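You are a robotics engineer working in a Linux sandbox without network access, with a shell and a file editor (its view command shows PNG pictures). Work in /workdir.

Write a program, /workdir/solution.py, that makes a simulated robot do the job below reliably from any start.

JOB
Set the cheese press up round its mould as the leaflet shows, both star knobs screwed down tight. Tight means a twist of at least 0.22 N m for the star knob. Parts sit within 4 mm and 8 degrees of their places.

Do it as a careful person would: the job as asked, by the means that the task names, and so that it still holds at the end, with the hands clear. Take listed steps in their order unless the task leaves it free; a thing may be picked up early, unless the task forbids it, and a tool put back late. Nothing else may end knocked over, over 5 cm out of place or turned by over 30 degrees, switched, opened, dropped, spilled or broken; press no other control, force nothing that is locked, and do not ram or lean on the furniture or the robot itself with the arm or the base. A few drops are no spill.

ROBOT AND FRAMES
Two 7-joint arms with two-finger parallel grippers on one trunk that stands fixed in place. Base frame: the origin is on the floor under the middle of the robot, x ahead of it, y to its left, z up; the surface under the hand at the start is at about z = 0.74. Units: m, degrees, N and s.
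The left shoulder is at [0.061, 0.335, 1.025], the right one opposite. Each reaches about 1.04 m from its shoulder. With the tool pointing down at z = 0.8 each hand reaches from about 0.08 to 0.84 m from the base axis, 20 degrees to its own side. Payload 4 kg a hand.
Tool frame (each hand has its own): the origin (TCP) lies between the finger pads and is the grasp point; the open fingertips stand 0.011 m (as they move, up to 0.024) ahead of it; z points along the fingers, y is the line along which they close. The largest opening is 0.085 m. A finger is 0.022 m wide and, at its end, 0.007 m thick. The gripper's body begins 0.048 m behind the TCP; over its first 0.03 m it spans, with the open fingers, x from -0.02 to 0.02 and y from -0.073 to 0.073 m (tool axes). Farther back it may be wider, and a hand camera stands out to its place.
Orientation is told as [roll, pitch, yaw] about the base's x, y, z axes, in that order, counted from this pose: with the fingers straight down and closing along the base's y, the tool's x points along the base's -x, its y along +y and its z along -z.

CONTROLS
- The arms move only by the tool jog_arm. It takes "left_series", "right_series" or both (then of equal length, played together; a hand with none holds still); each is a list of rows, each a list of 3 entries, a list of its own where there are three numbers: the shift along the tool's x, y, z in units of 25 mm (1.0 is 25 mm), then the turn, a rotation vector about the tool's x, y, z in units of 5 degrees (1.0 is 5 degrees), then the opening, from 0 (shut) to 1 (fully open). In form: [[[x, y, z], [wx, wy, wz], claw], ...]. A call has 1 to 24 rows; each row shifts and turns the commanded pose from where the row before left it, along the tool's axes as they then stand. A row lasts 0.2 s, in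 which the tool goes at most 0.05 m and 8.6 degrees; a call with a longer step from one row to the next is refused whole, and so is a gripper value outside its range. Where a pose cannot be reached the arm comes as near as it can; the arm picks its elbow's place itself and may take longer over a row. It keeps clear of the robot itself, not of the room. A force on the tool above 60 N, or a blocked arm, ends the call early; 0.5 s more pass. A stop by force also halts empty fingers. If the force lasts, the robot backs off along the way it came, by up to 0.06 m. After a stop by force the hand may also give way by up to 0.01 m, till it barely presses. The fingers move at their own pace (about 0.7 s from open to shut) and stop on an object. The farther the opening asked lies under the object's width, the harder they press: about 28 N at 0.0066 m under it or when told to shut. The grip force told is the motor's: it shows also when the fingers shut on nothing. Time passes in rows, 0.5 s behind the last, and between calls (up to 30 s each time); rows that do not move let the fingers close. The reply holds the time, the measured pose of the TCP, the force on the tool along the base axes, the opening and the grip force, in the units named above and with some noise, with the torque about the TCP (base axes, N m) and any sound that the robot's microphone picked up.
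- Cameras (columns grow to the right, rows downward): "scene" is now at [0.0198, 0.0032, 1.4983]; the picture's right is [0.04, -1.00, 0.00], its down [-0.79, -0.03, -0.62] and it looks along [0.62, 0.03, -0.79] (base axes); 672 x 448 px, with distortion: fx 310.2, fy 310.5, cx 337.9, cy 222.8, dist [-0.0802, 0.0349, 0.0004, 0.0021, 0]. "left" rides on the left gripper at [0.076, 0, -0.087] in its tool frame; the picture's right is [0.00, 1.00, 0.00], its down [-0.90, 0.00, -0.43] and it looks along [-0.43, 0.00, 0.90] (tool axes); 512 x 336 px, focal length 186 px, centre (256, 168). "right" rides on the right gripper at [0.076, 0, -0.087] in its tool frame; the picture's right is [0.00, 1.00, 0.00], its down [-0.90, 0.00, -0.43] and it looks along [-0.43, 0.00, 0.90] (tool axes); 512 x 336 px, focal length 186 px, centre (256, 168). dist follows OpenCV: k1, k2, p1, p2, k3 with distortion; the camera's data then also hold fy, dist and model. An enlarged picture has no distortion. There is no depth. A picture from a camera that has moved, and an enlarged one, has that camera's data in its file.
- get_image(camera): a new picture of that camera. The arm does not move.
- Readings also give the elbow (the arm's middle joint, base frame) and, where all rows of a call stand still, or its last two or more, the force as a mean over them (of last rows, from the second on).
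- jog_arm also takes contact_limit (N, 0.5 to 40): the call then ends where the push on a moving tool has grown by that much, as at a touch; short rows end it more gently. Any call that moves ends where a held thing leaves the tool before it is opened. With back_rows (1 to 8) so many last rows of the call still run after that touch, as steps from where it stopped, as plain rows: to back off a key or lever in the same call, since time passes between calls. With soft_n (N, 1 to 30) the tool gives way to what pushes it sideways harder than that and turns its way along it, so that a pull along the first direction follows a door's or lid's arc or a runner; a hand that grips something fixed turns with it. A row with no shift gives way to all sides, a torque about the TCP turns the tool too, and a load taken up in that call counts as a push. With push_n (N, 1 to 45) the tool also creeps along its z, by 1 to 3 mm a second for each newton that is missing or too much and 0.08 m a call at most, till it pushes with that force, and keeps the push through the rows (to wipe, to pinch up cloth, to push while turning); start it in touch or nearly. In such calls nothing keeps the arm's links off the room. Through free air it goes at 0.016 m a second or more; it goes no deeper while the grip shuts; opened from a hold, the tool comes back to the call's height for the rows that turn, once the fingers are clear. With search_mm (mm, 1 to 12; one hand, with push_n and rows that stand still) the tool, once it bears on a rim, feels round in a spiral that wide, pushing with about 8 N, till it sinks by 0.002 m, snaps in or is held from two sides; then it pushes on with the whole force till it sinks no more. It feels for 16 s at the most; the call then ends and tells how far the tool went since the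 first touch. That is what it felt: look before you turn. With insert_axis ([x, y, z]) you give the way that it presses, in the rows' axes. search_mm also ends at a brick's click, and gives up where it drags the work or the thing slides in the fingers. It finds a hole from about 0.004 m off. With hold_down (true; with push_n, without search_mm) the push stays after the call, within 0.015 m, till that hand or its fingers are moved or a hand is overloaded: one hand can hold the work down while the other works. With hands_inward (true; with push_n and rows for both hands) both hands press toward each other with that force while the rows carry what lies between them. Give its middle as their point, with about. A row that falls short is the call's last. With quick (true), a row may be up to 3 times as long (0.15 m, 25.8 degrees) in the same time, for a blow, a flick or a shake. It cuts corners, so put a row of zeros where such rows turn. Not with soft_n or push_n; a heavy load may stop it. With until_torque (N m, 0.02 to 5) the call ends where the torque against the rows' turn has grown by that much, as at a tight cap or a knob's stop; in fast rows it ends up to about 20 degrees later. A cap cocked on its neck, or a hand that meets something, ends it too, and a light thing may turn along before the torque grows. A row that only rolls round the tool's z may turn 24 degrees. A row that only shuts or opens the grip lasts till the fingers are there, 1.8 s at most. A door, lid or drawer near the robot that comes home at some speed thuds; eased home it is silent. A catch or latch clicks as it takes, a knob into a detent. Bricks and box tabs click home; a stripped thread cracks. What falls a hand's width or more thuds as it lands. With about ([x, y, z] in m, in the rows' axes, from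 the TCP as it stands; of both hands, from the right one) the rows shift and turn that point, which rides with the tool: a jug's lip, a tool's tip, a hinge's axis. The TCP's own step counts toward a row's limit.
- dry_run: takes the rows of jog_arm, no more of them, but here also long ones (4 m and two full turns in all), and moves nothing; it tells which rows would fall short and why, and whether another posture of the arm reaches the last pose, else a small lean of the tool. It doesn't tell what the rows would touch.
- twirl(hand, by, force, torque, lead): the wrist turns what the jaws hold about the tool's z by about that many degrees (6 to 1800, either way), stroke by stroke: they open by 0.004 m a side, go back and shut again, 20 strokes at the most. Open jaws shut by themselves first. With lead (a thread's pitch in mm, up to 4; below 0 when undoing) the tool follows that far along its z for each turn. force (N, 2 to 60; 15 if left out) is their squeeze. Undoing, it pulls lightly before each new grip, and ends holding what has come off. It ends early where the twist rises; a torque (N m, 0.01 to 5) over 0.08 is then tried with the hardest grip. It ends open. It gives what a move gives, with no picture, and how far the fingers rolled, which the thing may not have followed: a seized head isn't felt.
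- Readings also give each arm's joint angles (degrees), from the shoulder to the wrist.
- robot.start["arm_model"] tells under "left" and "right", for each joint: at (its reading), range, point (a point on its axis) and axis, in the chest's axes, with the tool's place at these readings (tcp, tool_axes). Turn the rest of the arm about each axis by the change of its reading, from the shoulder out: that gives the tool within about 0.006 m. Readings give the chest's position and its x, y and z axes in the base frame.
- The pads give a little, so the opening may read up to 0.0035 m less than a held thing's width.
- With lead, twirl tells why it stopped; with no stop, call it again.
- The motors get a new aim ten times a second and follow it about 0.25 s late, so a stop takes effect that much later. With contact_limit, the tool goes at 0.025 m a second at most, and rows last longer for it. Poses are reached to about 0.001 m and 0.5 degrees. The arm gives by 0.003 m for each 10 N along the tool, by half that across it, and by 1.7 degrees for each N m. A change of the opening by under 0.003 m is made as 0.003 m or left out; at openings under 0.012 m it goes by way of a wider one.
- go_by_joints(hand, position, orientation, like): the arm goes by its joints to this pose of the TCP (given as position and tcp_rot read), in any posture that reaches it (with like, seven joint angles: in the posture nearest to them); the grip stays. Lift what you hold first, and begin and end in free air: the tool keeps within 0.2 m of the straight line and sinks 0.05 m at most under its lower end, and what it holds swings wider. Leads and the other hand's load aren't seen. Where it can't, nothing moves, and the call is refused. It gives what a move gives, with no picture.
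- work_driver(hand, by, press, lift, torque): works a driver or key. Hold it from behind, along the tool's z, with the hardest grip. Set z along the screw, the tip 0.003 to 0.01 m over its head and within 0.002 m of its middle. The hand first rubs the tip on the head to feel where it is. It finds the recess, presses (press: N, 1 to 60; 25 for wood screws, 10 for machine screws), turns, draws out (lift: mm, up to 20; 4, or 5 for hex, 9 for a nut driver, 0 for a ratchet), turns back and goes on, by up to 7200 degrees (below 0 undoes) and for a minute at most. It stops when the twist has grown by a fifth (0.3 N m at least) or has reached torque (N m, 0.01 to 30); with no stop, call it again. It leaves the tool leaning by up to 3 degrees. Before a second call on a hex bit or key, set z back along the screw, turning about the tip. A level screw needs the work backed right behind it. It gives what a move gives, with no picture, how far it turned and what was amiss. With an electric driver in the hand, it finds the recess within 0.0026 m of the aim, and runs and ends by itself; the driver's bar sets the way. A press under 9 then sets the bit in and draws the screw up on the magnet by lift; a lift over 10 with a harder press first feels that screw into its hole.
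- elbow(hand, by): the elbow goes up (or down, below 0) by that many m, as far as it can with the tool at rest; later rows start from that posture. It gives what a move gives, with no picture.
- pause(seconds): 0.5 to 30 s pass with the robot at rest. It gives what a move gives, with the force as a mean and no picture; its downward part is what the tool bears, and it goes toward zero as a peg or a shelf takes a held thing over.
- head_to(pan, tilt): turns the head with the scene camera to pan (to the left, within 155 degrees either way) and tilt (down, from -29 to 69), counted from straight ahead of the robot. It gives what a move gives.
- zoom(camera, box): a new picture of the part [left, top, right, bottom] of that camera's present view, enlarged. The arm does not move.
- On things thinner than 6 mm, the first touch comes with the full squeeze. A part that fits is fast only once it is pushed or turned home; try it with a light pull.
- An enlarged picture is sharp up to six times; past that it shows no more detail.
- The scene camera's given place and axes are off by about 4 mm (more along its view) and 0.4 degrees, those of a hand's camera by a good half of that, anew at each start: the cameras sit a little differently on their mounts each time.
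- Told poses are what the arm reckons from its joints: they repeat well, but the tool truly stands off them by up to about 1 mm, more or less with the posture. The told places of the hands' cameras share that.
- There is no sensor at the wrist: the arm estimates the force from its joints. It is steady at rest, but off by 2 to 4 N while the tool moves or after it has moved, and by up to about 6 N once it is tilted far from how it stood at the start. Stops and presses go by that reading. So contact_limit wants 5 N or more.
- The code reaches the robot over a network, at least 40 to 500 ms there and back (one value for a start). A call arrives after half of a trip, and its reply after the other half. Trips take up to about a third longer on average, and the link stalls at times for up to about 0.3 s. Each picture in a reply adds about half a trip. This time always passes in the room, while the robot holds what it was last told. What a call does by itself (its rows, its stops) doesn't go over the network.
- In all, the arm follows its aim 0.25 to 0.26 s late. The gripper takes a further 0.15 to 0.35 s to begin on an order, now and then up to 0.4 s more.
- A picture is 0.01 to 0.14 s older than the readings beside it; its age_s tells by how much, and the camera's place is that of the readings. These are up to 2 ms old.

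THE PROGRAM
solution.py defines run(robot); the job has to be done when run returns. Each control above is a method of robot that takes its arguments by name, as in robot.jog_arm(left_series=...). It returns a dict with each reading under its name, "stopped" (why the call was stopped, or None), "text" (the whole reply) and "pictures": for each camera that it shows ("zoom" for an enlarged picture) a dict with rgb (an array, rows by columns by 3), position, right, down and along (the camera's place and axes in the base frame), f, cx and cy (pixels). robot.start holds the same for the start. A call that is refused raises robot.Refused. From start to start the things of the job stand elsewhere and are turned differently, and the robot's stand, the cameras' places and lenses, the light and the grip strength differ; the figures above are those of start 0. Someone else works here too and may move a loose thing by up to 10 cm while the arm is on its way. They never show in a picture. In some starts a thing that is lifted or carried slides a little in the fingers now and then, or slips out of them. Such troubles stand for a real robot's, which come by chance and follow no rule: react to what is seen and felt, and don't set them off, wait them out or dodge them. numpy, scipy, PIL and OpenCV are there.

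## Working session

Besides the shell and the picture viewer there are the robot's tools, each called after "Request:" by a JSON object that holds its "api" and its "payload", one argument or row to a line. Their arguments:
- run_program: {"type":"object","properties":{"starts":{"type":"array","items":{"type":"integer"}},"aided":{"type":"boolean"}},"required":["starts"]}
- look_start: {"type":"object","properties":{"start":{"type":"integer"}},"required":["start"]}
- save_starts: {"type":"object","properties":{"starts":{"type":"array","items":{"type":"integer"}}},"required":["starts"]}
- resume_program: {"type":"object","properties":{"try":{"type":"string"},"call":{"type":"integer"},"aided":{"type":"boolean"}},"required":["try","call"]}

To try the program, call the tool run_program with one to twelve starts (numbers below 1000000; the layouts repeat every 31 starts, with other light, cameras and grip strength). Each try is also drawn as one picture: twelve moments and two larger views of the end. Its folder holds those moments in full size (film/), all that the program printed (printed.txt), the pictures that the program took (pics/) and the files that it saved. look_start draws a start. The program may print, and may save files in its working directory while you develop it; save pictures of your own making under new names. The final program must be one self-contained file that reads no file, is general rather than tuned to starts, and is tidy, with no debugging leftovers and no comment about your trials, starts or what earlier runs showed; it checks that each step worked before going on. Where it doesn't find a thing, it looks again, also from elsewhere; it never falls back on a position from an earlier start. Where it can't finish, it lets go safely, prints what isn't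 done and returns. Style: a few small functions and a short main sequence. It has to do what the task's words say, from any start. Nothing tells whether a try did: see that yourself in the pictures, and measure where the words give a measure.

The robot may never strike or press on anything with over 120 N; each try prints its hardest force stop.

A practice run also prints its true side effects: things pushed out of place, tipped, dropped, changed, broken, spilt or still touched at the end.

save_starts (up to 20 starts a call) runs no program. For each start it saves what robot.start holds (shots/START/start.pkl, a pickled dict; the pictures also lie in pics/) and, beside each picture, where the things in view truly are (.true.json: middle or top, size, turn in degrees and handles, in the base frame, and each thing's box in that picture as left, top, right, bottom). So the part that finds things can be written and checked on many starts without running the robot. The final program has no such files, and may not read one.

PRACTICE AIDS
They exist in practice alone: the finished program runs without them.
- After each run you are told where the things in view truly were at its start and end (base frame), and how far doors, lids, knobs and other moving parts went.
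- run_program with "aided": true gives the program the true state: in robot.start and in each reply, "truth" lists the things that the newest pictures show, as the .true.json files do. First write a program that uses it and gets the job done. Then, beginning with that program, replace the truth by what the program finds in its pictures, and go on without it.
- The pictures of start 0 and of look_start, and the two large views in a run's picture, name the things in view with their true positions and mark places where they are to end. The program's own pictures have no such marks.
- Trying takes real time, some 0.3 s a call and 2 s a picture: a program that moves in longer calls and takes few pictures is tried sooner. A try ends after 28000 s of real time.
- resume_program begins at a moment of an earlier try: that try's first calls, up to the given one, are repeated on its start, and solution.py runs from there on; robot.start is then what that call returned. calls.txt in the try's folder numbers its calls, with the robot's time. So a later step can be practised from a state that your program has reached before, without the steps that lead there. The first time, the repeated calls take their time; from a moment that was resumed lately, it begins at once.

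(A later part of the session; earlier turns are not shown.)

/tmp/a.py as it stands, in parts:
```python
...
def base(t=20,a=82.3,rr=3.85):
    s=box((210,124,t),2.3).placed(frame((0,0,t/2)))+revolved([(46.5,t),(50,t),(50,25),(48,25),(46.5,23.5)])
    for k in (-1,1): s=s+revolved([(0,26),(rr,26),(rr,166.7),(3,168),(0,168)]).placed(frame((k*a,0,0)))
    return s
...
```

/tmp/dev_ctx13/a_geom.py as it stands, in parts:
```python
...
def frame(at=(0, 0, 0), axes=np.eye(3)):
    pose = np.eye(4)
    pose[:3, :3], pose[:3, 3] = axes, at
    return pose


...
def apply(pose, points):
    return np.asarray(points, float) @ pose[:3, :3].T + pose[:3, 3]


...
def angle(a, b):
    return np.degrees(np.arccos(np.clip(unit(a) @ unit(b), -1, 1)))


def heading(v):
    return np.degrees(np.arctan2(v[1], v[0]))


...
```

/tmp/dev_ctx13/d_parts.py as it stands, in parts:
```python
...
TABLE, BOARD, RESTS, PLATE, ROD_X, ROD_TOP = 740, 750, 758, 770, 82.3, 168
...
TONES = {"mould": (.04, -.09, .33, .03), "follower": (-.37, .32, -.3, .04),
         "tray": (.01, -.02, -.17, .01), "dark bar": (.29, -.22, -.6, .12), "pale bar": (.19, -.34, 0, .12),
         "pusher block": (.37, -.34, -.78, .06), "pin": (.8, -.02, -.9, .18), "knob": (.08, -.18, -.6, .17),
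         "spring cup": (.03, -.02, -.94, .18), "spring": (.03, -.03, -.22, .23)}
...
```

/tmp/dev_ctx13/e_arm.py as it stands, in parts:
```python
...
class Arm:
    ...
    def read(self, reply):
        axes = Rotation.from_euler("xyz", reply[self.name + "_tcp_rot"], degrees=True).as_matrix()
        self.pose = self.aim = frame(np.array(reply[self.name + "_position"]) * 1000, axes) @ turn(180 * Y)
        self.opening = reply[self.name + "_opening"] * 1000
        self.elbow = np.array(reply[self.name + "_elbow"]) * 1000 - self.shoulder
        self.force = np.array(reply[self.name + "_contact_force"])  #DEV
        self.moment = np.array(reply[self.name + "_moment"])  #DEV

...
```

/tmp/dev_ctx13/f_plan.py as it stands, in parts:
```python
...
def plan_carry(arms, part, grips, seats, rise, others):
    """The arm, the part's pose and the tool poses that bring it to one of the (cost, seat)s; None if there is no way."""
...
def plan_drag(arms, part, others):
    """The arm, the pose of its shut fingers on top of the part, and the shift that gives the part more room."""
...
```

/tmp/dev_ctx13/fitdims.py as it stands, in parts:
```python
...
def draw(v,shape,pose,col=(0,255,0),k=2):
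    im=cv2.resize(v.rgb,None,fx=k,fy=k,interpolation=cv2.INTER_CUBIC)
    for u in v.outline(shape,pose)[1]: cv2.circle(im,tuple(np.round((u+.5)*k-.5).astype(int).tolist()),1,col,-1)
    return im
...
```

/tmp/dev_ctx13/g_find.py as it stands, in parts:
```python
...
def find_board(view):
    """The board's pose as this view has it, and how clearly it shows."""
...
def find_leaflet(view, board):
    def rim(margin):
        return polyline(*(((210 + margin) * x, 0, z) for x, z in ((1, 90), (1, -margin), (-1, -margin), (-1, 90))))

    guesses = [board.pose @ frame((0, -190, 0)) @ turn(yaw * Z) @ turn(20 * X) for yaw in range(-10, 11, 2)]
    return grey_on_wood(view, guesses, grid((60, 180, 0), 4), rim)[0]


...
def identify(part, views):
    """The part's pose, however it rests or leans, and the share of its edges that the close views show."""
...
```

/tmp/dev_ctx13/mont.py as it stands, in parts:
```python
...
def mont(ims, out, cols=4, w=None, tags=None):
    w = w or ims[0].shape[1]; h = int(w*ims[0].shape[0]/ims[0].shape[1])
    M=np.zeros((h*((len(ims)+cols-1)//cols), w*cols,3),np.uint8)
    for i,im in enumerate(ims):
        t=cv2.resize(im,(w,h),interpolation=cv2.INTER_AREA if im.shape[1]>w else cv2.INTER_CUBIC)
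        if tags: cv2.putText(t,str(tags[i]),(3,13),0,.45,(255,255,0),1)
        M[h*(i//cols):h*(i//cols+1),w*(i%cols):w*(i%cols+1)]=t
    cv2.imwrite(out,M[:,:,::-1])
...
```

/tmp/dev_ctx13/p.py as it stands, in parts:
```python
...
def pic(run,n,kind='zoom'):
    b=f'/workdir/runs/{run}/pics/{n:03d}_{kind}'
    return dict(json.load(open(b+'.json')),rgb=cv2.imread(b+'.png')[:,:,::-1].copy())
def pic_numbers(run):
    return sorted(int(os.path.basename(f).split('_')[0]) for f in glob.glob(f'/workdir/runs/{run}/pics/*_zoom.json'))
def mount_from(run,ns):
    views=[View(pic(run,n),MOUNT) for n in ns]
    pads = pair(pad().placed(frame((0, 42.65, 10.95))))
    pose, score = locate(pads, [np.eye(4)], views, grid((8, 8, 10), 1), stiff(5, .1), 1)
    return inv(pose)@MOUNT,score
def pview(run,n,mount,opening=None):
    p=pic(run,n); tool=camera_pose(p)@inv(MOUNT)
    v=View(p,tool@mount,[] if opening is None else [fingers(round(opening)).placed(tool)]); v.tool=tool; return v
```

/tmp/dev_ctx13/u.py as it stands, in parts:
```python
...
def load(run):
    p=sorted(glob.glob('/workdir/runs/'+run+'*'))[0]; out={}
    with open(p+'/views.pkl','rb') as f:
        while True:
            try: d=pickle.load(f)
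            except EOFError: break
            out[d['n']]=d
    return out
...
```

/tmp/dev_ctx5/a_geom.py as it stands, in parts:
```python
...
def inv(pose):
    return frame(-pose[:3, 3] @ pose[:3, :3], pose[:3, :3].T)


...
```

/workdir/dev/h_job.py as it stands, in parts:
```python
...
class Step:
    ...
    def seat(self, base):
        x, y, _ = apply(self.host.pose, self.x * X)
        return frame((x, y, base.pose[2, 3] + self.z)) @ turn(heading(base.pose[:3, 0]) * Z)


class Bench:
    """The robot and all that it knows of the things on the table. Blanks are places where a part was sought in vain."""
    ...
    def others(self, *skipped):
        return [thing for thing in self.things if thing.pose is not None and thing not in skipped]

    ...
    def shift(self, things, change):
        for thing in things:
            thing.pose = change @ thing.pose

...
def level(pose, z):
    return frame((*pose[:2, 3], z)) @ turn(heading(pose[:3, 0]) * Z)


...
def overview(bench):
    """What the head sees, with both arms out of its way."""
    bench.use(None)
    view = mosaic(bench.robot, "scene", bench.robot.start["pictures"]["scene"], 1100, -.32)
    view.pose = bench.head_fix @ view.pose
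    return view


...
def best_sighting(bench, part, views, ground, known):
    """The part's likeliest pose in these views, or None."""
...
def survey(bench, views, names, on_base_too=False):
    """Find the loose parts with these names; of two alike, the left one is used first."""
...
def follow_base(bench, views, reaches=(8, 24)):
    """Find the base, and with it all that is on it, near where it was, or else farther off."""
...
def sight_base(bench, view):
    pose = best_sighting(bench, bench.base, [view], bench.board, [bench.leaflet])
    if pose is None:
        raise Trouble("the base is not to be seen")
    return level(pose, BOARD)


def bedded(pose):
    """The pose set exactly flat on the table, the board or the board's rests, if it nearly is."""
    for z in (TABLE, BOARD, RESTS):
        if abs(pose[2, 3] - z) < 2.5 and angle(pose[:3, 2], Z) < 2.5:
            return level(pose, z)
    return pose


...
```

View /workdir/runs/042_start335/film.png

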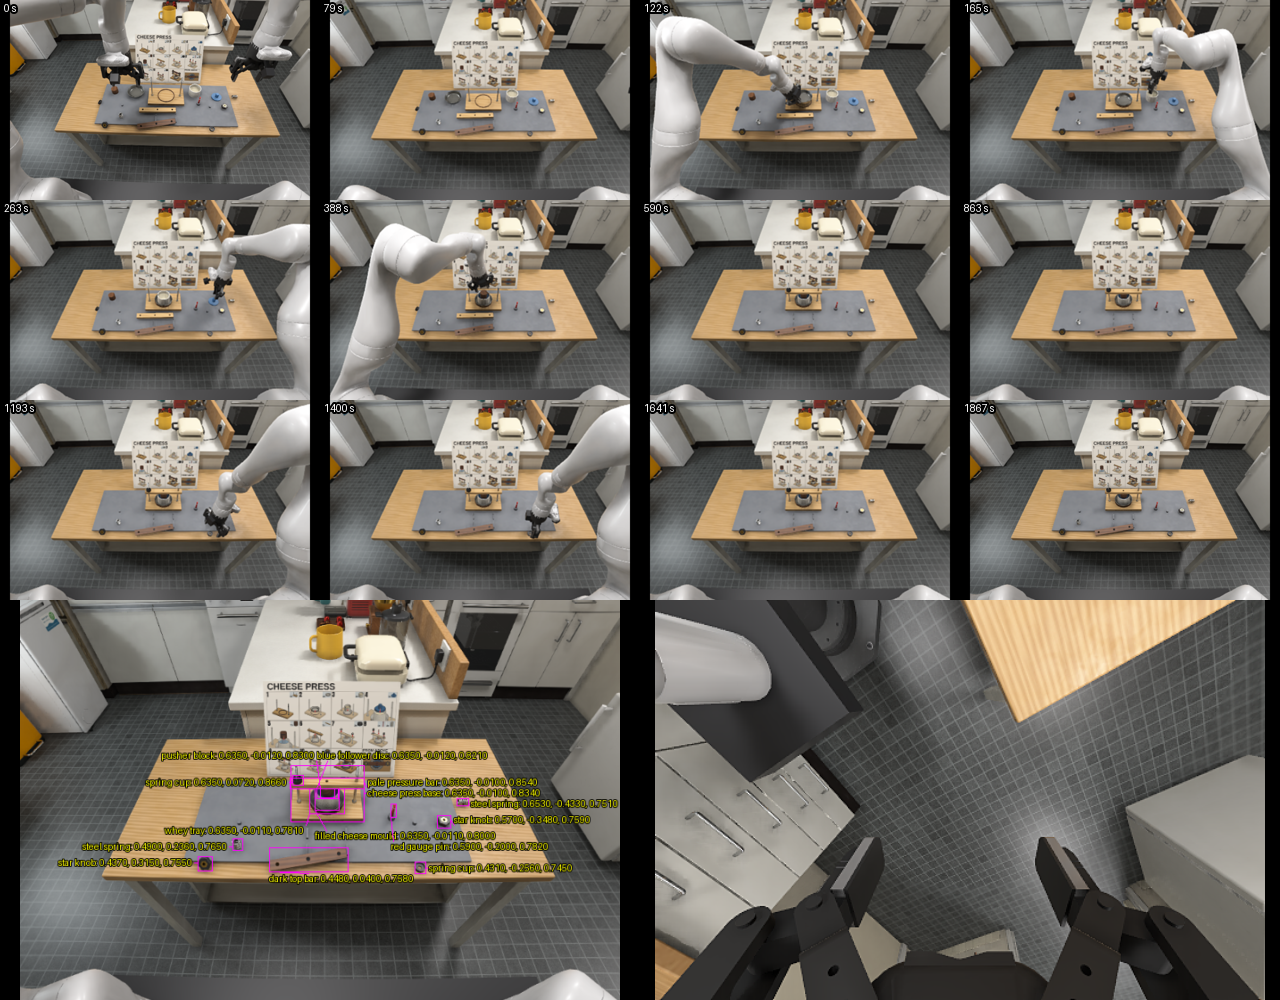

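```bash
cd /workdir; cat dev/p.py dev/u.py; cat dev/d_parts.py; cat /tmp/case.py; cat runs/042_start335/pics/602_zoom.json; cat dev/mont.py
```

```text
"""offline views from a try's pics folder: exec after u.py"""
def pic(run,n,kind='zoom'):
    b=f'/workdir/runs/{run}/pics/{n:03d}_{kind}'
    return dict(json.load(open(b+'.json')),rgb=cv2.imread(b+'.png')[:,:,::-1].copy())
def pic_numbers(run):
    return sorted(int(os.path.basename(f).split('_')[0]) for f in glob.glob(f'/workdir/runs/{run}/pics/*_zoom.json'))
def mount_from(run,ns):
    views=[View(pic(run,n),MOUNT) for n in ns]
    pads = pair(pad().placed(frame((0, 42.65, 10.95))))
    pose, score = locate(pads, [np.eye(4)], views, grid((8, 8, 10), 1), stiff(5, .1), 1)
    return inv(pose)@MOUNT,score
def pview(run,n,mount,opening=None):
    p=pic(run,n); tool=camera_pose(p)@inv(MOUNT)
    v=View(p,tool@mount,[] if opening is None else [fingers(round(opening)).placed(tool)]); v.tool=tool; return v
"""offline header: exec(open('/workdir/dev/u.py').read())"""
import glob,os,sys,json
sys.path.insert(0,'/workdir/dev')
from mont import mont
for _f in ['a_geom.py','b_view.py','c_fit.py','d_parts.py','e_arm.py','f_plan.py']+sorted(os.path.basename(x) for x in glob.glob('/workdir/dev/g_*.py'))+['h_job.py','z_dev.py','y_aided.py']:
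    exec(compile(open('/workdir/dev/'+_f).read(),_f,'exec'))
def note(*a): print(*[fmt(x) for x in a])
def dev_shot(*a): pass
def load(run):
    p=sorted(glob.glob('/workdir/runs/'+run+'*'))[0]; out={}
    with open(p+'/views.pkl','rb') as f:
        while True:
            try: d=pickle.load(f)
            except EOFError: break
            out[d['n']]=d
    return out
def mk(d,pose=None):
    v=View(dict(d,rgb=cv2.imdecode(d['png'],1)),d['pose'] if pose is None else pose,[] if d['opening'] is None else [fingers(round(d['opening'])).placed(d['tool'])]); v.tool=d['tool']; return v
def draw(v,shape,pose,col=(0,255,0),k=2,im=None):
    if im is None: im=cv2.resize(v.rgb,None,fx=k,fy=k,interpolation=cv2.INTER_CUBIC)
    for u in v.outline(shape,pose)[1]: cv2.circle(im,tuple(np.round((u+.5)*k-.5).astype(int).tolist()),1,col,-1)
    return im


# ---------------------------------------------------------------- the parts

TABLE, BOARD, RESTS, PLATE, ROD_X, ROD_TOP = 740, 750, 758, 770, 82.3, 168
KNOB_SEAT, PITCH, TURNS = 156.5, 1.25, 6

# Redness, blueness, brightness and busyness against the board's grey, in the order of finding.
TONES = {"mould": (.04, -.09, .33, .03), "follower": (-.37, .32, -.3, .04),
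         "tray": (.01, -.02, -.17, .01), "dark bar": (.29, -.22, -.6, .12), "pale bar": (.19, -.34, 0, .12),
         "pusher block": (.37, -.34, -.78, .06), "pin": (.8, -.02, -.9, .18), "knob": (.08, -.18, -.6, .17),
         "spring cup": (.03, -.02, -.94, .18), "spring": (.03, -.03, -.22, .23)}


@dataclass(eq=False)
class Part:
    """Grips are (cost, pose of the fingertips in the part), tilts the ways in which it may rest.
    The part fits the same every spin degrees."""
    name: str
    shape: Shape
    width: float = 0
    grips: list = ()
    tilts: tuple = (0,)
    spin: int = 15
    pose: np.ndarray = None

    def __post_init__(self):
        points = self.shape.edges[:, :3]
        self.height = points[:, 2].max()
        self.radius = np.linalg.norm(points - self.height / 2 * Z, axis=1).max() + 2

    @property
    def middle(self):
        return apply(self.pose, self.height / 2 * Z)

    def distance(self, points):
        return self.shape.distance(apply(inv(self.pose), points))

    def upended(self, pose):
        return pose @ frame((30.1 if self.name == "spring" else self.height) * Z) @ turn(180 * X)

    def twins(self):
        """The poses in which the part looks as it does now; a spring may be used either way up."""
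        return [self.pose, self.upended(self.pose)] if self.name == "spring" else [self.pose]


def pinches(low, shifts=(0,), leans=(0, 12, -12, 22, -22, 33, -33, 45, -45)):
    """Grips from above, leaning about the closing line, with the pads' lowest corner at the given height."""
    grips = []
    for lean, shift in product(leans, shifts):
        side = np.sign(lean) or 1
        corner = frame((side * (11 * (1 - abs(lean) / 45) + shift), 0, low)) @ turn(lean * Y) @ turn(180 * X)
        grips.append((abs(lean) / 15 + abs(shift) / 12, corner @ frame((-side * 11, 0, 0))))
    return grips


def side_pinches(part):
    """Grips across the part's middle, also from its side and from beneath, with which it can be turned over."""
    return [((6 - depth + abs(up)) / 4, frame((part.height / 2 + up) * Z) @ turn(side * lean * Y) @ turn(180 * X) @ frame(depth * Z))
            for side, lean, up, depth in product((1, -1), (45, 68, 90, 112, 135), (0, 3, -3), (6, 2.5))]


def star(depth):
    return lambda a: 1 - depth * (1 - np.cos(6 * a)) / 2


def make_plate(pose=None):
    return Part("plate", block((-105, -62, 0), (105, 62, 20), 2.3), pose=pose)


def make_base():
    rod = revolved([(0, 26), (3.85, 26), (3.85, 166.7), (3, ROD_TOP), (0, ROD_TOP)])
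    ring = revolved([(46.5, 20), (50, 20), (50, 25), (48, 25), (46.5, 23.5)])
    return Part("base", make_plate().shape + ring + rod.placed(frame(ROD_X * X)) + rod.placed(frame(-ROD_X * X)), spin=180)


def make_tray():
    shape = revolved([(0, 0), (44.6, 0), (52, 20), (49.3, 20), (42.4, 4.7), (38.4, 4.7), (38.4, 8.5),
                      (36.8, 8.5), (35.5, 4.7), (0, 4.7)])
    wall = frame((0, 46.4, 9.5)) @ turn(-22 * X)
    grips = [(cost, wall @ grip) for cost, grip in pinches(0, leans=(0, 12, -12, 22, -22))]
    return Part("tray", shape, 3.5, grips, (0, 8))


def make_mould():
    shape = revolved([(0, 0), (35, 0), (35, 50), (32.45, 50), (32.45, 29.3), (0, 29.3)])
    return Part("mould", shape, 70, pinches(27), (0, 12, 90))


def make_follower():
    shape = revolved([(0, 0), (30, 0), (31, 1), (31, 7), (30, 8), (10, 8), (10, 30.6), (8.6, 32), (0, 32)])
    return Part("follower", shape, 20, pinches(15), (0, 14))


def make_pusher():
    shape = revolved([(11.5, 0), (19.4, 0), (20, .6), (20, 33.4), (19.4, 34), (0, 34), (0, 24), (10.5, 24), (10.5, 1)])
    return Part("pusher block", shape, 40, pinches(16), (0, 14, 28, 90))


def make_bar(name, height, middle):
    """Grips that bring the hand's camera down to the bar cost more, since it cannot see past the bar from there."""
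    holes = [circle(r, z, x) for x, r in ((-ROD_X, 4.78), (0, middle), (ROD_X, 4.78)) for z in (0, height)]
    shape = with_edges(block((-102, -14, 0), (102, 14, height)), *holes)
    grips = [(cost + extra + 4 * (grip[2, 0] < -.6), grip)
             for extra, low in ((0, 2), (2, 6)) for cost, grip in pinches(low, range(-60, 61, 20))]
    return Part(name, shape, 28, grips, (0, 13, 26), 180)


def make_cup():
    shape = revolved([(4.6, 0), (13.7, 0), (14, .3), (14, 10), (12.5, 10), (11.55, 9), (11.55, 4), (5.4, 4), (4.6, 3.1)])
    return Part("spring cup", shape, 28, pinches(1.7, (0, 3)), (0, 18, 36, 90))


def make_spring():
    return Part("spring", coil(8.83, 2.05, [0, 1, 5, 6], [2.45, 3.2, 26.8, 27.7]), 21.8, pinches(9, (0, 7)), (0, 25, 90))


def make_pin():
    shape = revolved([(0, 0), (3, 0), (3.8, .9), (3.8, 63.1), (3, 64), (0, 64)])
    shape.edges = shape.edges[np.abs(shape.edges[:, 2] - 63.1) > .01]
    bands = [circle(3.8, z + side) for z in (46, 51, 56) for side in (-.6, .6)]
    return Part("pin", with_edges(shape, *bands), 7.6, pinches(42, (0, 12.5)), (0, 80, 90))


def make_knob():
    grip = revolved([(4.28, 6.4), (16.7, 6.4), (18.1, 7.8), (18.1, 17.6), (16.7, 19), (4.28, 19)], star(.145))
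    grip.edges = grip.edges[np.hypot(*grip.edges[:, :2].T) > 6]
    hub = revolved([(4.28, 0), (9, 0), (9, 6.4), (4.28, 6.4)])
    shape = with_edges(grip + hub, circle(9.8, 19, wave=star(.18)), circle(4.28, 19))
    return Part("knob", shape, 33, pinches(6, (0, 3)), (0, 14, 30, 90))


def make_board():
    """The parts board with its rests, pegs and pin holder, and the table under it."""
    shape = block((-390, -150, 0), (390, 150, 10))
    for x, y in product((-55, 55), (62, 112)):
        shape += block((x - 3, y - 18, 10), (x + 3, y + 18, 18))
    for x, y, radius, top in ((-255, 25, 5.5, 20), (255, 25, 5.5, 20), (-190, 5, 11, 24)):
        shape += revolved([(0, 10), (radius, 10), (radius, top), (0, top)]).placed(frame((x, y, 0)))
    return Part("board", shape + Shape(np.zeros((0, 7)), lambda p: p[..., 2]), spin=180)


def make_leaflet():
    return Part("leaflet", block((-210, -6, 0), (210, 6, 325)))
exec(open('/workdir/dev/u.py').read())
class FR:
    class Refused(Exception): pass
    def __init__(s):
        s.start=pickle.load(open('/workdir/shots/0/start.pkl','rb'))
def case(run, tag):
    st=eval(open(f'/workdir/runs/{run}/states.txt').read().strip().split('\n')[-1])
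    b=resumed(FR(),st)
    V=load(run); d=[v for v in V.values() if v['tag']=='see '+tag][-1]
    step=next(s for s in b.steps if s.part not in b.seated); step.part.pose=bedded(d['fits'][0])
    return b,step
{"position": [0.6294, -0.175, 1.0445], "right": [-0.8321, -0.4914, -0.2572], "down": [-0.5546, 0.739, 0.3825], "along": [0.0021, 0.4609, -0.8875], "f": 405.4, "cx": 280.6, "cy": 142.7, "age_s": 0.03}import sys,pickle,cv2,numpy as np
def mont(ims, out, cols=4, w=None, tags=None):
    w = w or ims[0].shape[1]; h = int(w*ims[0].shape[0]/ims[0].shape[1])
    M=np.zeros((h*((len(ims)+cols-1)//cols), w*cols,3),np.uint8)
    for i,im in enumerate(ims):
        t=cv2.resize(im,(w,h),interpolation=cv2.INTER_AREA if im.shape[1]>w else cv2.INTER_CUBIC)
        if tags: cv2.putText(t,str(tags[i]),(3,13),0,.45,(255,255,0),1)
        M[h*(i//cols):h*(i//cols+1),w*(i%cols):w*(i%cols+1)]=t
    cv2.imwrite(out,M[:,:,::-1])
if __name__=='__main__':
    S=pickle.load(open(sys.argv[1],'rb')); a,b=int(sys.argv[2]),int(sys.argv[3])
    mont([s['rgb'] for s in S[a:b]],'/tmp/m.png',int(sys.argv[4]),int(sys.argv[5]) if len(sys.argv)>5 else None,[s['tag'] for s in S[a:b]])
```

```bash
cd /workdir; cat dev/g_find.py; sed -n 60,98p dev/c_fit.py; grep -n -i "cup" runs/040_start273/log.txt | cut -c1-220 | head -30; grep -n "board" runs/040_start273/log.txt | head -3; ls shots | tr '\n' ' '
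```

```text
# ---------------------------------------------------------------- finding things

def mosaic(robot, camera, lens, f, top):
    """One large view put together from enlarged pieces of the camera's picture, from that slope downward."""
    pieces = [zoom(robot, camera, lens, np.array([x, top + y, 1]), .2) for x, y in product((-.55, 0, .55), (.19, .54))]
    size, centre = (int(1.64 * f), int(.73 * f)), np.array([.82, -top]) * f
    total = np.full((*size[::-1], 4), 1e-6, np.float32)
    for piece in pieces:
        weight = np.outer(*(np.bartlett(n) for n in piece["rgb"].shape[:2]))[..., None]
        scale = f / piece["f"]
        shift = centre - .5 - scale * (np.array([piece["cx"], piece["cy"]]) - .5)
        total += cv2.warpAffine(np.dstack([piece["rgb"] * weight, weight]), np.c_[scale * np.eye(2), shift], size)
    picture = dict(pieces[0], rgb=(total[..., :3] / total[..., 3:]).astype(np.uint8), f=f, cx=centre[0], cy=centre[1])
    return View(picture, camera_pose(picture), faint=.45)


def grey_on_wood(view, guesses, shifts, rim):
    """The shifted guess whose rim, a function of a margin, best parts grey inside from wood outside."""
    red, _, blue = np.moveaxis(np.log(view.rgb.astype(np.float32) + 8), 2, 0)
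    warmth = cv2.GaussianBlur(red - blue, (0, 0), 4)
    values = np.array([[sample(warmth, view.project(apply(pose, rim(margin)), shifts)).mean(1) for pose in guesses]
                       for margin in (7, -7)])
    i, j = np.unravel_index((values[0] - values[1]).argmax(), values.shape[1:])
    return nudged(guesses[i], shifts[j]), values[0, i, j] - values[1, i, j]


def polyline(*corners):
    return np.vstack([np.linspace(a, b, 16) for a, b in zip(corners, corners[1:])])


def find_board(view):
    """The board's pose as this view has it, and how clearly it shows."""
    def rim(margin):
        corners = (1, 1), (1, -1), (-1, -1), (-1, 1), (1, 1)
        return polyline(*(((390 + margin) * x, (150 + margin) * y, 10) for x, y in corners))

    guesses = [frame((610, 0, TABLE)) @ turn(yaw * Z) for yaw in range(80, 101)]
    pose, contrast = grey_on_wood(view, guesses, grid((180, 240, 0), 4), rim)
    return refine(make_board().shape, pose, [view], stiff(3, .3), (5, 4, 3, 2, 2, 1.5)), contrast


def find_leaflet(view, board):
    def rim(margin):
        return polyline(*(((210 + margin) * x, 0, z) for x, z in ((1, 90), (1, -margin), (-1, -margin), (-1, 90))))

    guesses = [board.pose @ frame((0, -190, 0)) @ turn(yaw * Z) @ turn(20 * X) for yaw in range(-10, 11, 2)]
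    return grey_on_wood(view, guesses, grid((60, 180, 0), 4), rim)[0]


def tones(view, board):
    """Each pixel's redness, blueness, brightness and busyness against the board's grey."""
    logs = np.log(view.rgb.astype(np.float32) + 8)
    greys = sample(logs, view.project(apply(board.pose, grid((370, 130, 0), 10) + 10 * Z))[:, None])[:, 0]
    r, g, b = np.moveaxis(logs - np.median(greys[greys.min(1) > 2.5], axis=0), 2, 0)
    return np.dstack([r - g, b - g, g, np.abs(g - cv2.GaussianBlur(g, (0, 0), 2))])


def attitudes(part, pose, tilts):
    """The part turned about its middle by each of the tilts, toward every side that it can lean to."""
    upright, bar = frame(apply(pose, part.height / 2 * Z)) @ turn(heading(pose[:3, 0]) * Z), part.spin == 180
    spins = sorted(range(-12, 13, 2), key=abs) if bar else {"knob": (0, 20, 40), "spring": (0, 120, 240)}.get(part.name, (0,))
    poses = []
    for tilt, spin in product(tilts, spins):
        step = 180 if bar else 60 if tilt < 20 else 10 if tilt > 60 and part.radius > 25 else 30
        for way in range(0, 360, step) if tilt else [0]:
            leaning = turn(way * Z) @ turn(tilt * X) @ turn(-way * Z)
            poses.append(upright @ (turn(spin * Z) @ leaning if bar else leaning @ turn(spin * Z)) @ frame(-part.height / 2 * Z))
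    return poses


def set_down(part, pose, view, board):
    """The pose moved along the line of sight until the part is down on the table, the board or what stands on it."""
    points = apply(pose, part.shape.edges[:, :3])
    under = np.full(len(points), TABLE)
    for z in (BOARD, RESTS, PLATE) if part.spin == 180 else (BOARD, PLATE):
        under[board.distance(points * (1, 1, 0) + (z - 1) * Z) < 0] = z
    sight = apply(pose, part.height / 2 * Z) - view.pose[:3, 3]
    return nudged(pose, sight * (under - points[:, 2]).max() / sight[2])


def likely_places(part, view, board, known, step):
    """The places on the table whose colour may be the part's and that no known part takes up, with their likeness."""
    places = apply(board.pose, grid((550, 242, 0), step) + (0, -42, 10 + min(part.height / 2, 20)))
    spots = view.project(places)[:, None]
    spread = min(part.width or 28, 28) / 4 * view.scale(view.on_level(view.centre, BOARD))
    free = np.ones(view.rgb.shape[:2], np.uint8)
    for other in known:
        corners = view.project(apply(other.pose, other.shape.edges[:, :3])).clip(-9999, 9999)
        hull = cv2.convexHull(corners.astype(np.int32))
        cv2.polylines(cv2.fillConvexPoly(free, hull, 0), [hull], True, 0, int(2 * spread) + 1)
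    likeness = sample(free, spots)[:, 0].astype(float)
    if part.name in TONES:
        seen = sample(cv2.GaussianBlur(tones(view, board), (0, 0), spread), spots)[:, 0]
        likeness *= np.exp(-(((seen - TONES[part.name]) / (.2, .25, .65, .13)) ** 2).sum(1))
    return places[likeness > .12], likeness[likeness > .12]


def sightings(part, view, board, known):
    """The (score, pose) of each likeness of the part in this view."""
    step, bar = max(2, part.radius / 20), part.spin == 180
    places, likeness = likely_places(part, view, board, known, step)
    if len(places) == 0:
        return
    anchor = frame(view.on_level(view.centre, BOARD), board.pose[:3, :3])
    shifts = (places - anchor[:3, 3]) * (1, 1, 0)
    guesses = [anchor @ turn(yaw * Z) for yaw in (range(-90, 90, 5) if bar else (0, 20, 40))]
    guesses += [set_down(part, pose, view, board) for pose in attitudes(part, anchor, {90} & {*part.tilts})]
    values = matches(part.shape, guesses, [view], shifts, step * .8)
    for i in peaks(values.max(0) + .12 * likeness, shifts, min(part.radius, 30), 4):
        guess = nudged(guesses[values[:, i].argmax()], shifts[i])
        near = grid((75, 18, 0) if bar else (10, 12, 0), 1.5, turn(heading(guess[:3, 0]) * Z)[:3, :3])
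        for tilt in (tilt for tilt in part.tilts if tilt <= 90):
            poses = [set_down(part, pose, view, board) for pose in attitudes(part, guess, [tilt])]
            pose, score = locate(part.shape, poses, [view], near, stiff((9, 9, 2), 3), 1.5, 2)
            yield score - min(tilt, 45) / 600 + .4 * likeness[i] + values[:, i].max(), pose


def variants(part, pose):
    """The poses that a coarse fit does not tell from this one: the part upended, or a spring a little askew."""
    if part.name == "spring":
        return [pose @ frame(15 * Z) @ turn(9 * way) @ frame(-15 * Z) for way in (0 * X, X, -X, Y, -Y)]
    return [pose, part.upended(pose)] if 90 in part.tilts else [pose]


def identify(part, views):
    """The part's pose, however it rests or leans, and the share of its edges that the close views show."""
    def worth(fit):
        return evidence(part.shape, fit[0], views) - len(hits(part.shape, fit[0], views)) * angle(fit[0][:3, 2], Z) / 4500

    tilts = part.tilts + (48, 68) * (90 in part.tilts)
    pose = max((locate(part.shape, attitudes(part, part.pose, [tilt]), views, grid((15, 12, 9), 1.5), stiff(10, 8), 1.5, 3)
                for tilt in tilts), key=worth)[0]
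    spins, aside = {"knob": (range(0, 60, 12), 2), "spring": (range(0, 360, 30), 4)}.get(part.name, ([0], 2))
    fits = [locate(part.shape, [variant @ turn(spin * Z) for spin in spins], views, grid((aside, aside, 8), .7, variant[:3, :3]),
                   stiff(10, (10, 10, 5)), .8) for variant in variants(part, pose)]
    note("  ends", [(round(float(angle(f[0][:3, 2], Z))), round(float(f[1]), 2), round(float(worth(f)))) for f in fits])  #DEV
    return max(fits, key=worth)
        for i, pose in enumerate(guesses):
            points, _, normals = view.outline(shape, pose)
            if len(points) == 0:
                continue
            some = slice(None, None, 1 + len(points) // 140)
            nx, ny = normals[some].T.astype(np.float32)
            for batch in (slice(j, j + 500) for j in range(0, len(shifts), 500)):
                found = sample(lines, (view.project(points[some], shifts[batch]) + .5) * shrink - .5)
                match = found[..., 0] * (nx * nx - ny * ny) + found[..., 1] * (2 * nx * ny)
                totals[i, batch] += np.clip(match, -.1, .3).mean(1) * len(points)
            counts[i] += len(points)
    return totals / counts


def peaks(values, places, apart, count):
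    """The indices of the highest values whose places lie so far apart."""
    values = values.copy()
    for _ in range(count):
        best = values.argmax()
        if values[best] > -np.inf:
            yield best
        values[np.linalg.norm(places - places[best], axis=1) < apart] = -np.inf


def grid(reach, step, axes=np.eye(3)):
    marks = [np.arange(-(r // step), r // step + 1) * step for r in reach]
    return np.stack(np.meshgrid(*marks), -1).reshape(-1, 3) @ axes.T


def locate(shape, guesses, views, shifts, stiffness, blur=1.2, tries=6):
    """The pose near one of the guesses that suits the pictures best, and the share of its edges that they show."""
    found = [(values[i], nudged(pose, shifts[i]))
             for pose, values in zip(guesses, matches(shape, guesses, views, shifts, blur))
             for i in peaks(values, shifts, 3 * blur, 3)]
    starts = [guesses[0], *(pose for _, pose in sorted(found, key=lambda f: -f[0])[:tries])]
    reaches = np.geomspace(2 * max(blur, 1.2), .3, 7)
    poses = [refine(shape, pose, views, stiffness, reaches) for pose in starts]
    best = refine(shape, max(poses, key=lambda pose: evidence(shape, pose, views)), views, stiffness, reaches[2:])
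    return best, hits(shape, best, views).mean()
16:[35 r263 c39]   survey spring cup [(0.92, [428.0, -255.0, 744.0], 1)]
17:[35 r271 c41]   survey spring cup [(0.69, [586.0, 384.0, 757.0], 39)]
120:[466 r1189 c161]   survey spring cup [(0.92, [428.0, -255.0, 744.0], 1)]
121:[466 r1198 c163]   survey spring cup [(0.69, [586.0, 384.0, 757.0], 37)]
184:[738 r1986 c268]   survey spring cup [(0.91, [428.0, -255.0, 744.0], 0)]
185:[738 r1995 c270]   survey spring cup [(0.7, [586.0, 384.0, 757.0], 37)]
221:[942 r2411 c323] inspect spring cup 0.55 2 [589.76 381.48 749.54] 39.07 [ 4.04  0.32 -3.57]
222:[942 r2425 c327] plan spring cup 3.16 (left 21.30 22.00 67.35 1.65)
223:[954 r2435 c327] check spring cup 0.75 [-0.25 -0.71 -1.44 -0.03 -0.    0.  ]
224:[959 r2438 c327] grip spring cup 27.20 [ 2.5  0.2 -2.4] [ 0.05 -0.16 -0.33 -0.13  0.21  0.  ]
225:[965 r2456 c329] held spring cup steady [(0.59, [0.6, 0.0, 0.5, 0.0, 0.3, -0.0]), (0.53, [-0.6, -0.0, 1.7, -0.2, 2.4, -0.0]), (0.63, [0.0, 0.1, 1.2, 0.4, 0.6, 0.1])] 27.20
232:[994 r2526 c339] inspect spring cup 0.57 2 [709.33  56.18 860.15] 0.88 [-0.34  0.62 -0.91]
234:[994 r2536 c341] placed spring cup [-0.5   0.93 -0.35] 0.88
237:[1021 r2579 c347] inspect spring cup 0.66 2 [ 430.86 -255.77  741.35] 0.90 [ 2.61 -1.03  2.06]
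238:[1021 r2594 c350] plan spring cup 5.79 (right 33.00 33.00 -5.27 -118.31)
239:[1032 r2602 c350] check spring cup 0.65 [-0.99  0.09  0.31  0.03  0.11  0.  ]
240:[1037 r2606 c350] grip spring cup 27.20 [-0.2  2.1 -2.1] [-0.56 -0.32 -0.43 -0.08  0.01 -0.08]
242:[1048 r2629 c352] held spring cup ANY [(0.18, [-0.8, 0.0, -0.6, 0.0, -0.1, -0.0]), (0.54, [2.4, -0.0, 3.6, 0.0, -2.6, -0.0]), (0.8, [4.3, -0.0, 0.5, 0.0, -1.7, -0.1])] 26.80
248:[1060 r2659 c355] held spring cup steady [(0.8, [-0.0, -0.0, -0.0, 0.0, 1.3, -0.0]), (0.81, [-0.0, -0.0, -0.0, -0.0, 1.5, -0.0]), (0.8, [-0.1, 0.0, 0.2, 0.0, 1.5, 0.0])] 26.80
253:[1087 r2739 c365] inspect spring cup 0.69 2 [631.91 -87.28 860.02] 0.45 [-0.53  0.15 -0.12]
256:[1087 r2771 c370] placed spring cup [-0.51  0.86 -0.48] 0.45
6:[35 r74 c10] board 0.45 [593.13  -9.05 740.  ] 89.73 [771.12 -25.94 740.  ] [634.58  -9.32 750.  ]
0 1 10 11 2 273 3 4 5 6 7 8 9 
```

```bash
cd /workdir; head -40 runs/042_start335/calls.txt | awk '{printf "%s:%s ", $1,$4}'; echo; ls runs/042_start335/pics | grep png | head -30 | tr '\n' ' '; cat > /tmp/c335.py <<'E'
exec(open('/workdir/dev/u.py').read()); exec(open('/workdir/dev/p.py').read())
run='042_start335'
ns=pic_numbers(run)
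print(ns[:24], ns[-24:])
ims=[pic(run,n)['rgb'] for n in ns[-8:]]
mont(ims,'/tmp/m.png',4,400,ns[-8:])
E
python3 /tmp/c335.py
```

```text
1:zoom 2:zoom 3:jog_arm 4:go_by_joints 5:zoom 6:zoom 7:jog_arm 8:go_by_joints 9:head_to 10:zoom 11:zoom 12:zoom 13:zoom 14:zoom 15:zoom 16:jog_arm 17:jog_arm 18:elbow 19:jog_arm 20:zoom 21:jog_arm 22:jog_arm 23:zoom 24:jog_arm 25:jog_arm 26:jog_arm 27:jog_arm 28:elbow 29:zoom 30:jog_arm 31:zoom 32:jog_arm 33:zoom 34:jog_arm 35:jog_arm 36:jog_arm 37:jog_arm 38:jog_arm 39:zoom 40:zoom 
000_left.png 000_right.png 000_scene.png 001_zoom.png 002_zoom.png 006_zoom.png 007_zoom.png 012_zoom.png 013_zoom.png 014_zoom.png 015_zoom.png 016_zoom.png 017_zoom.png 023_zoom.png 028_zoom.png 036_zoom.png 039_zoom.png 042_zoom.png 050_zoom.png 051_zoom.png 059_zoom.png 060_zoom.png 063_zoom.png 064_zoom.png 071_zoom.png 074_zoom.png 078_zoom.png 086_zoom.png 087_zoom.png 088_zoom.png [1, 2, 6, 7, 12, 13, 14, 15, 16, 17, 23, 28, 36, 39, 42, 50, 51, 59, 60, 63, 64, 71, 74, 78] [578, 579, 580, 581, 582, 583, 585, 588, 592, 595, 597, 598, 601, 602, 604, 605, 608, 609, 610, 611, 612, 613, 616, 618]
```

View /tmp/m.png

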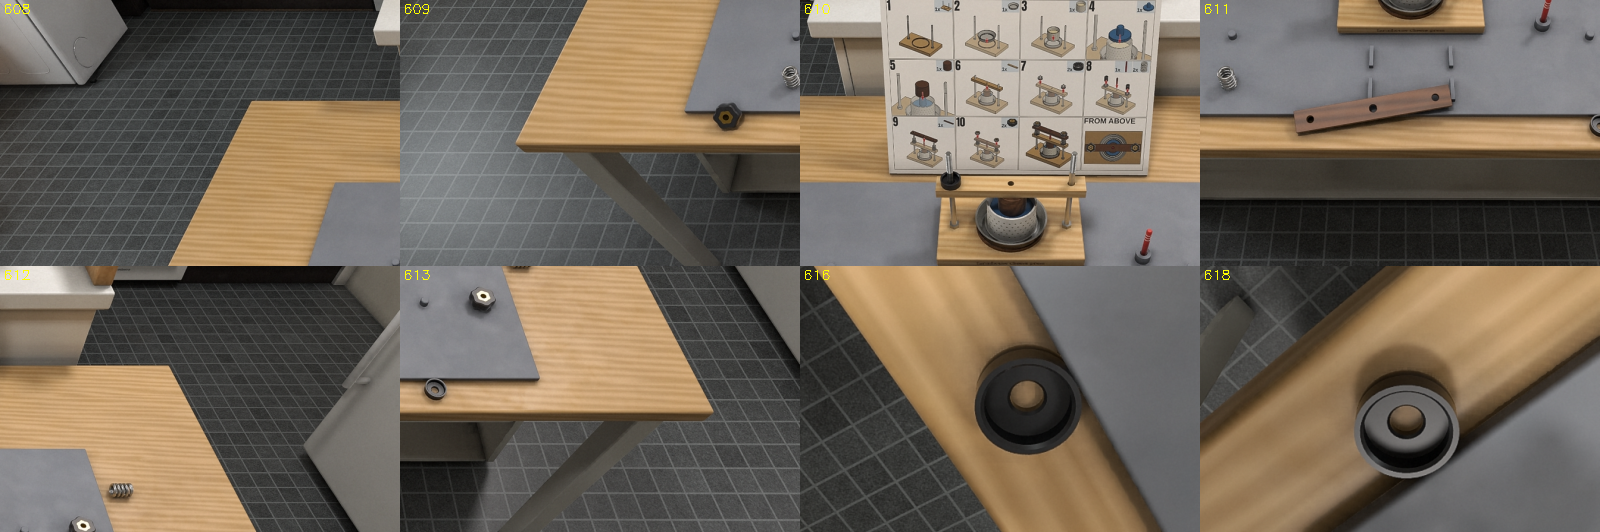

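```bash
cd /workdir; cat > /tmp/c335.py <<'E'
exec(open('/workdir/dev/u.py').read()); exec(open('/workdir/dev/p.py').read())
run='042_start335'
class FR:
    class Refused(Exception): pass
    def __init__(s):
        s.start=pickle.load(open('/workdir/shots/0/start.pkl','rb')); s.q=[]
    def zoom(s,camera,box): return {'pictures':{'zoom':pic(run,s.q.pop(0))}}
r=FR(); b=Bench(r)
mounts=[mount_from(run,ns)[0] for ns in ((1,2),(6,7))]
r.q=list(range(12,18)); view=overview(b)
seen,contrast=find_board(view)
b.board.pose=level(seen,TABLE); print('seen',seen[:3,3])
raw,view.pose=view.pose,b.board.pose@inv(seen)@view.pose
b.leaflet.pose=find_leaflet(view,b.board)
b.base.pose=sighted=sight_base(b,view); print('sighted',sighted[:3,3], pic(run,23)['position'])
side=0 if pic(run,23)['position'][1]>-.01 else 1
follow_base(b,[pview(run,n,mounts[side],85) for n in (23,28)],(24,8))
b.shift([view,b.board,b.leaflet],frame((b.base.pose-sighted)[:3,3]))
b.head_fix=view.pose@inv(raw)
print('board',b.board.pose[:3,3],heading(b.board.pose[:3,0]),'base',b.base.pose[:3,3])
for s in b.steps[:6]:
    s.part.pose=s.seat(b.base); b.seated.append(s.part)
r.q=list(range(608,614)); survey(b,[overview(b)],TONES)
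cup=b.steps[6].part
views=[pview(run,n,mounts[1],85) for n in (616,618)]
pose,score=identify(cup,views); print(pose[:3,3],angle(pose[:3,2],Z),score); cup.pose=bedded(pose)
print('cup in board',apply(inv(b.board.pose),cup.middle))
pickle.dump([t.pose for t in b.things],open('/tmp/c335.pkl','wb'))
step=b.steps[6]
print(plan_carry(b.arms,cup,cup.grips,[(0,step.seat(b.base))],step.mouth-step.z+30,b.others(cup)) is not None)
print(plan_drag(b.arms,cup,b.others(cup)))
E
time OMP_NUM_THREADS=1 python3 /tmp/c335.py
```

```text
seen [583.9  -14.64 737.58]
  survey base [(1.13, [636.0, -14.0, 823.0], 0)]
sighted [636.11 -14.58 750.  ] [0.5432, 0.0201, 1.0684]
  base 0.33 [-0.93  7.26  0.    0.   -0.    0.2 ] 24
  base 0.33 [-0.83  7.13  0.    0.   -0.    0.3 ] 8
board [583.08  -7.51 740.  ] 89.92474794811027 base [635.28  -7.44 750.  ]
  survey dark bar [(1.03, [441.0, 43.0, 760.0], 29)]
  survey pin [(0.81, [584.0, -196.0, 782.0], 1)]
  survey knob [(0.88, [561.0, -341.0, 760.0], 1)]
  survey knob [(0.72, [420.0, 312.0, 760.0], 13)]
  survey spring cup [(0.9, [425.0, -250.0, 744.0], 1)]
  survey spring [(0.89, [484.0, 237.0, 762.0], 2)]
  survey spring [(0.75, [645.0, -427.0, 748.0], 91)]
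  ends [(1, 0.7, 299), (178, 0.45, 55)]
[ 431.71 -255.62  740.44] 0.5537096776111614 0.7035887865847105
cup in board [-248.31  151.04    5.  ]
plan spring cup inf None
False
None
real	0m49.482s
user	0m49.107s
sys	0m0.511s
```

```bash
cd /workdir; python3 - <<'E'
import glob,re,numpy as np
rows=[]
for f in sorted(glob.glob('runs/*/log.txt')):
    if int(f[5:8])<28: continue
    for l in open(f):
        if '] board ' in l:
            v=[float(x) for x in re.findall(r'-?\d+\.?\d*',l.split('board')[1])]
            s=int(re.search(r'start(\d+)',f).group(1))
            a=np.radians(v[4]-90); d=np.array(v[8:10])-v[1:3]
            rows.append((s%31,s,round(d[0]*np.cos(a)+d[1]*np.sin(a),1),round(-d[0]*np.sin(a)+d[1]*np.cos(a),1))); break
from itertools import groupby
for k,g in groupby(sorted(rows),key=lambda r:r[0]): print(k,[r[2:] for r in g])
E
cat > /tmp/c335b.py <<'E'
src=open('/tmp/c335.py').read().split('side=0')[0]
exec(src)
im=draw(view,b.board.shape,b.board.pose,k=1)
pose = best_sighting(b, b.base, [view], b.board, [b.leaflet])
im=draw(view,b.base.shape,pose,(255,0,0),k=1,im=im)
cv2.imwrite('/tmp/m.png',im[150:700,350:1500,::-1])
mont([pic(run,n)['rgb'] for n in (23,28)],'/tmp/m2.png',2)
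E
OMP_NUM_THREADS=1 python3 /tmp/c335b.py
```

```text
0 [(np.float64(42.0), np.float64(-0.1)), (np.float64(42.1), np.float64(-0.1)), (np.float64(42.1), np.float64(-0.0)), (np.float64(42.1), np.float64(-0.0))]
1 [(np.float64(62.8), np.float64(-14.0)), (np.float64(65.9), np.float64(-13.8)), (np.float64(60.6), np.float64(-12.9)), (np.float64(60.1), np.float64(-13.0))]
2 [(np.float64(46.5), np.float64(-1.8)), (np.float64(48.2), np.float64(3.9)), (np.float64(41.5), np.float64(-0.1)), (np.float64(42.0), np.float64(-0.0))]
3 [(np.float64(41.4), np.float64(0.1)), (np.float64(42.7), np.float64(-0.5)), (np.float64(43.7), np.float64(-0.7)), (np.float64(41.5), np.float64(0.2))]
4 [(np.float64(42.1), np.float64(0.3)), (np.float64(42.3), np.float64(-0.1)), (np.float64(42.8), np.float64(-0.1)), (np.float64(42.1), np.float64(0.4))]
5 [(np.float64(52.4), np.float64(4.9)), (np.float64(45.6), np.float64(-0.8)), (np.float64(42.7), np.float64(0.3)), (np.float64(42.5), np.float64(0.2)), (np.float64(49.8), np.float64(2.0)), (np.float64(43.0), np.float64(0.3))]
6 [(np.float64(94.0), np.float64(11.9)), (np.float64(94.1), np.float64(11.6)), (np.float64(94.1), np.float64(11.7)), (np.float64(94.6), np.float64(11.2))]
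7 [(np.float64(44.3), np.float64(-0.1)), (np.float64(45.9), np.float64(5.4)), (np.float64(41.6), np.float64(0.1)), (np.float64(48.1), np.float64(-0.1))]
8 [(np.float64(41.9), np.float64(0.1)), (np.float64(41.5), np.float64(0.2)), (np.float64(42.7), np.float64(0.3)), (np.float64(41.6), np.float64(0.2)), (np.float64(41.7), np.float64(0.1))]
9 [(np.float64(67.7), np.float64(3.0)), (np.float64(67.4), np.float64(3.1)), (np.float64(67.9), np.float64(3.1)), (np.float64(67.9), np.float64(3.0))]
10 [(np.float64(40.7), np.float64(-0.2)), (np.float64(40.9), np.float64(-0.1)), (np.float64(41.2), np.float64(-0.2)), (np.float64(41.0), np.float64(-0.0)), (np.float64(41.5), np.float64(-0.3)), (np.float64(43.8), np.float64(-0.7))]
11 [(np.float64(42.2), np.float64(0.0)), (np.float64(43.0), np.float64(0.6)), (np.float64(42.6), np.float64(0.2)), (np.float64(42.4), np.float64(0.3)), (np.float64(51.3), np.float64(6.3)), (np.float64(53.7), np.float64(9.0))]
12 [(np.float64(41.6), np.float64(0.0))]
13 [(np.float64(43.9), np.float64(1.0))]
14 [(np.float64(70.3), np.float64(71.3))]
15 [(np.float64(41.0), np.float64(-0.3))]
16 [(np.float64(43.0), np.float64(-0.2))]
17 [(np.float64(43.6), np.float64(-27.0))]
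18 [(np.float64(40.5), np.float64(0.1))]
19 [(np.float64(41.6), np.float64(0.0))]
20 [(np.float64(41.7), np.float64(-0.1))]
21 [(np.float64(42.0), np.float64(-0.2)), (np.float64(38.8), np.float64(-2.2)), (np.float64(41.8), np.float64(-0.0))]
22 [(np.float64(41.4), np.float64(0.0))]
23 [(np.float64(45.5), np.float64(-0.0))]
24 [(np.float64(44.1), np.float64(-0.8)), (np.float64(47.3), np.float64(-1.9))]
25 [(np.float64(41.5), np.float64(-0.1)), (np.float64(41.6), np.float64(-0.1))]
26 [(np.float64(41.5), np.float64(0.3))]
27 [(np.float64(41.9), np.float64(-0.0))]
28 [(np.float64(50.3), np.float64(2.4)), (np.float64(41.9), np.float64(-0.0))]
29 [(np.float64(41.5), np.float64(0.1)), (np.float64(46.6), np.float64(0.6))]
30 [(np.float64(41.6), np.float64(-0.1))]
seen [583.9  -14.64 737.58]
  survey base [(1.13, [636.0, -14.0, 823.0], 0)]
sighted [636.11 -14.58 750.  ] [0.5432, 0.0201, 1.0684]
  survey base [(1.13, [636.0, -14.0, 823.0], 0)]
```

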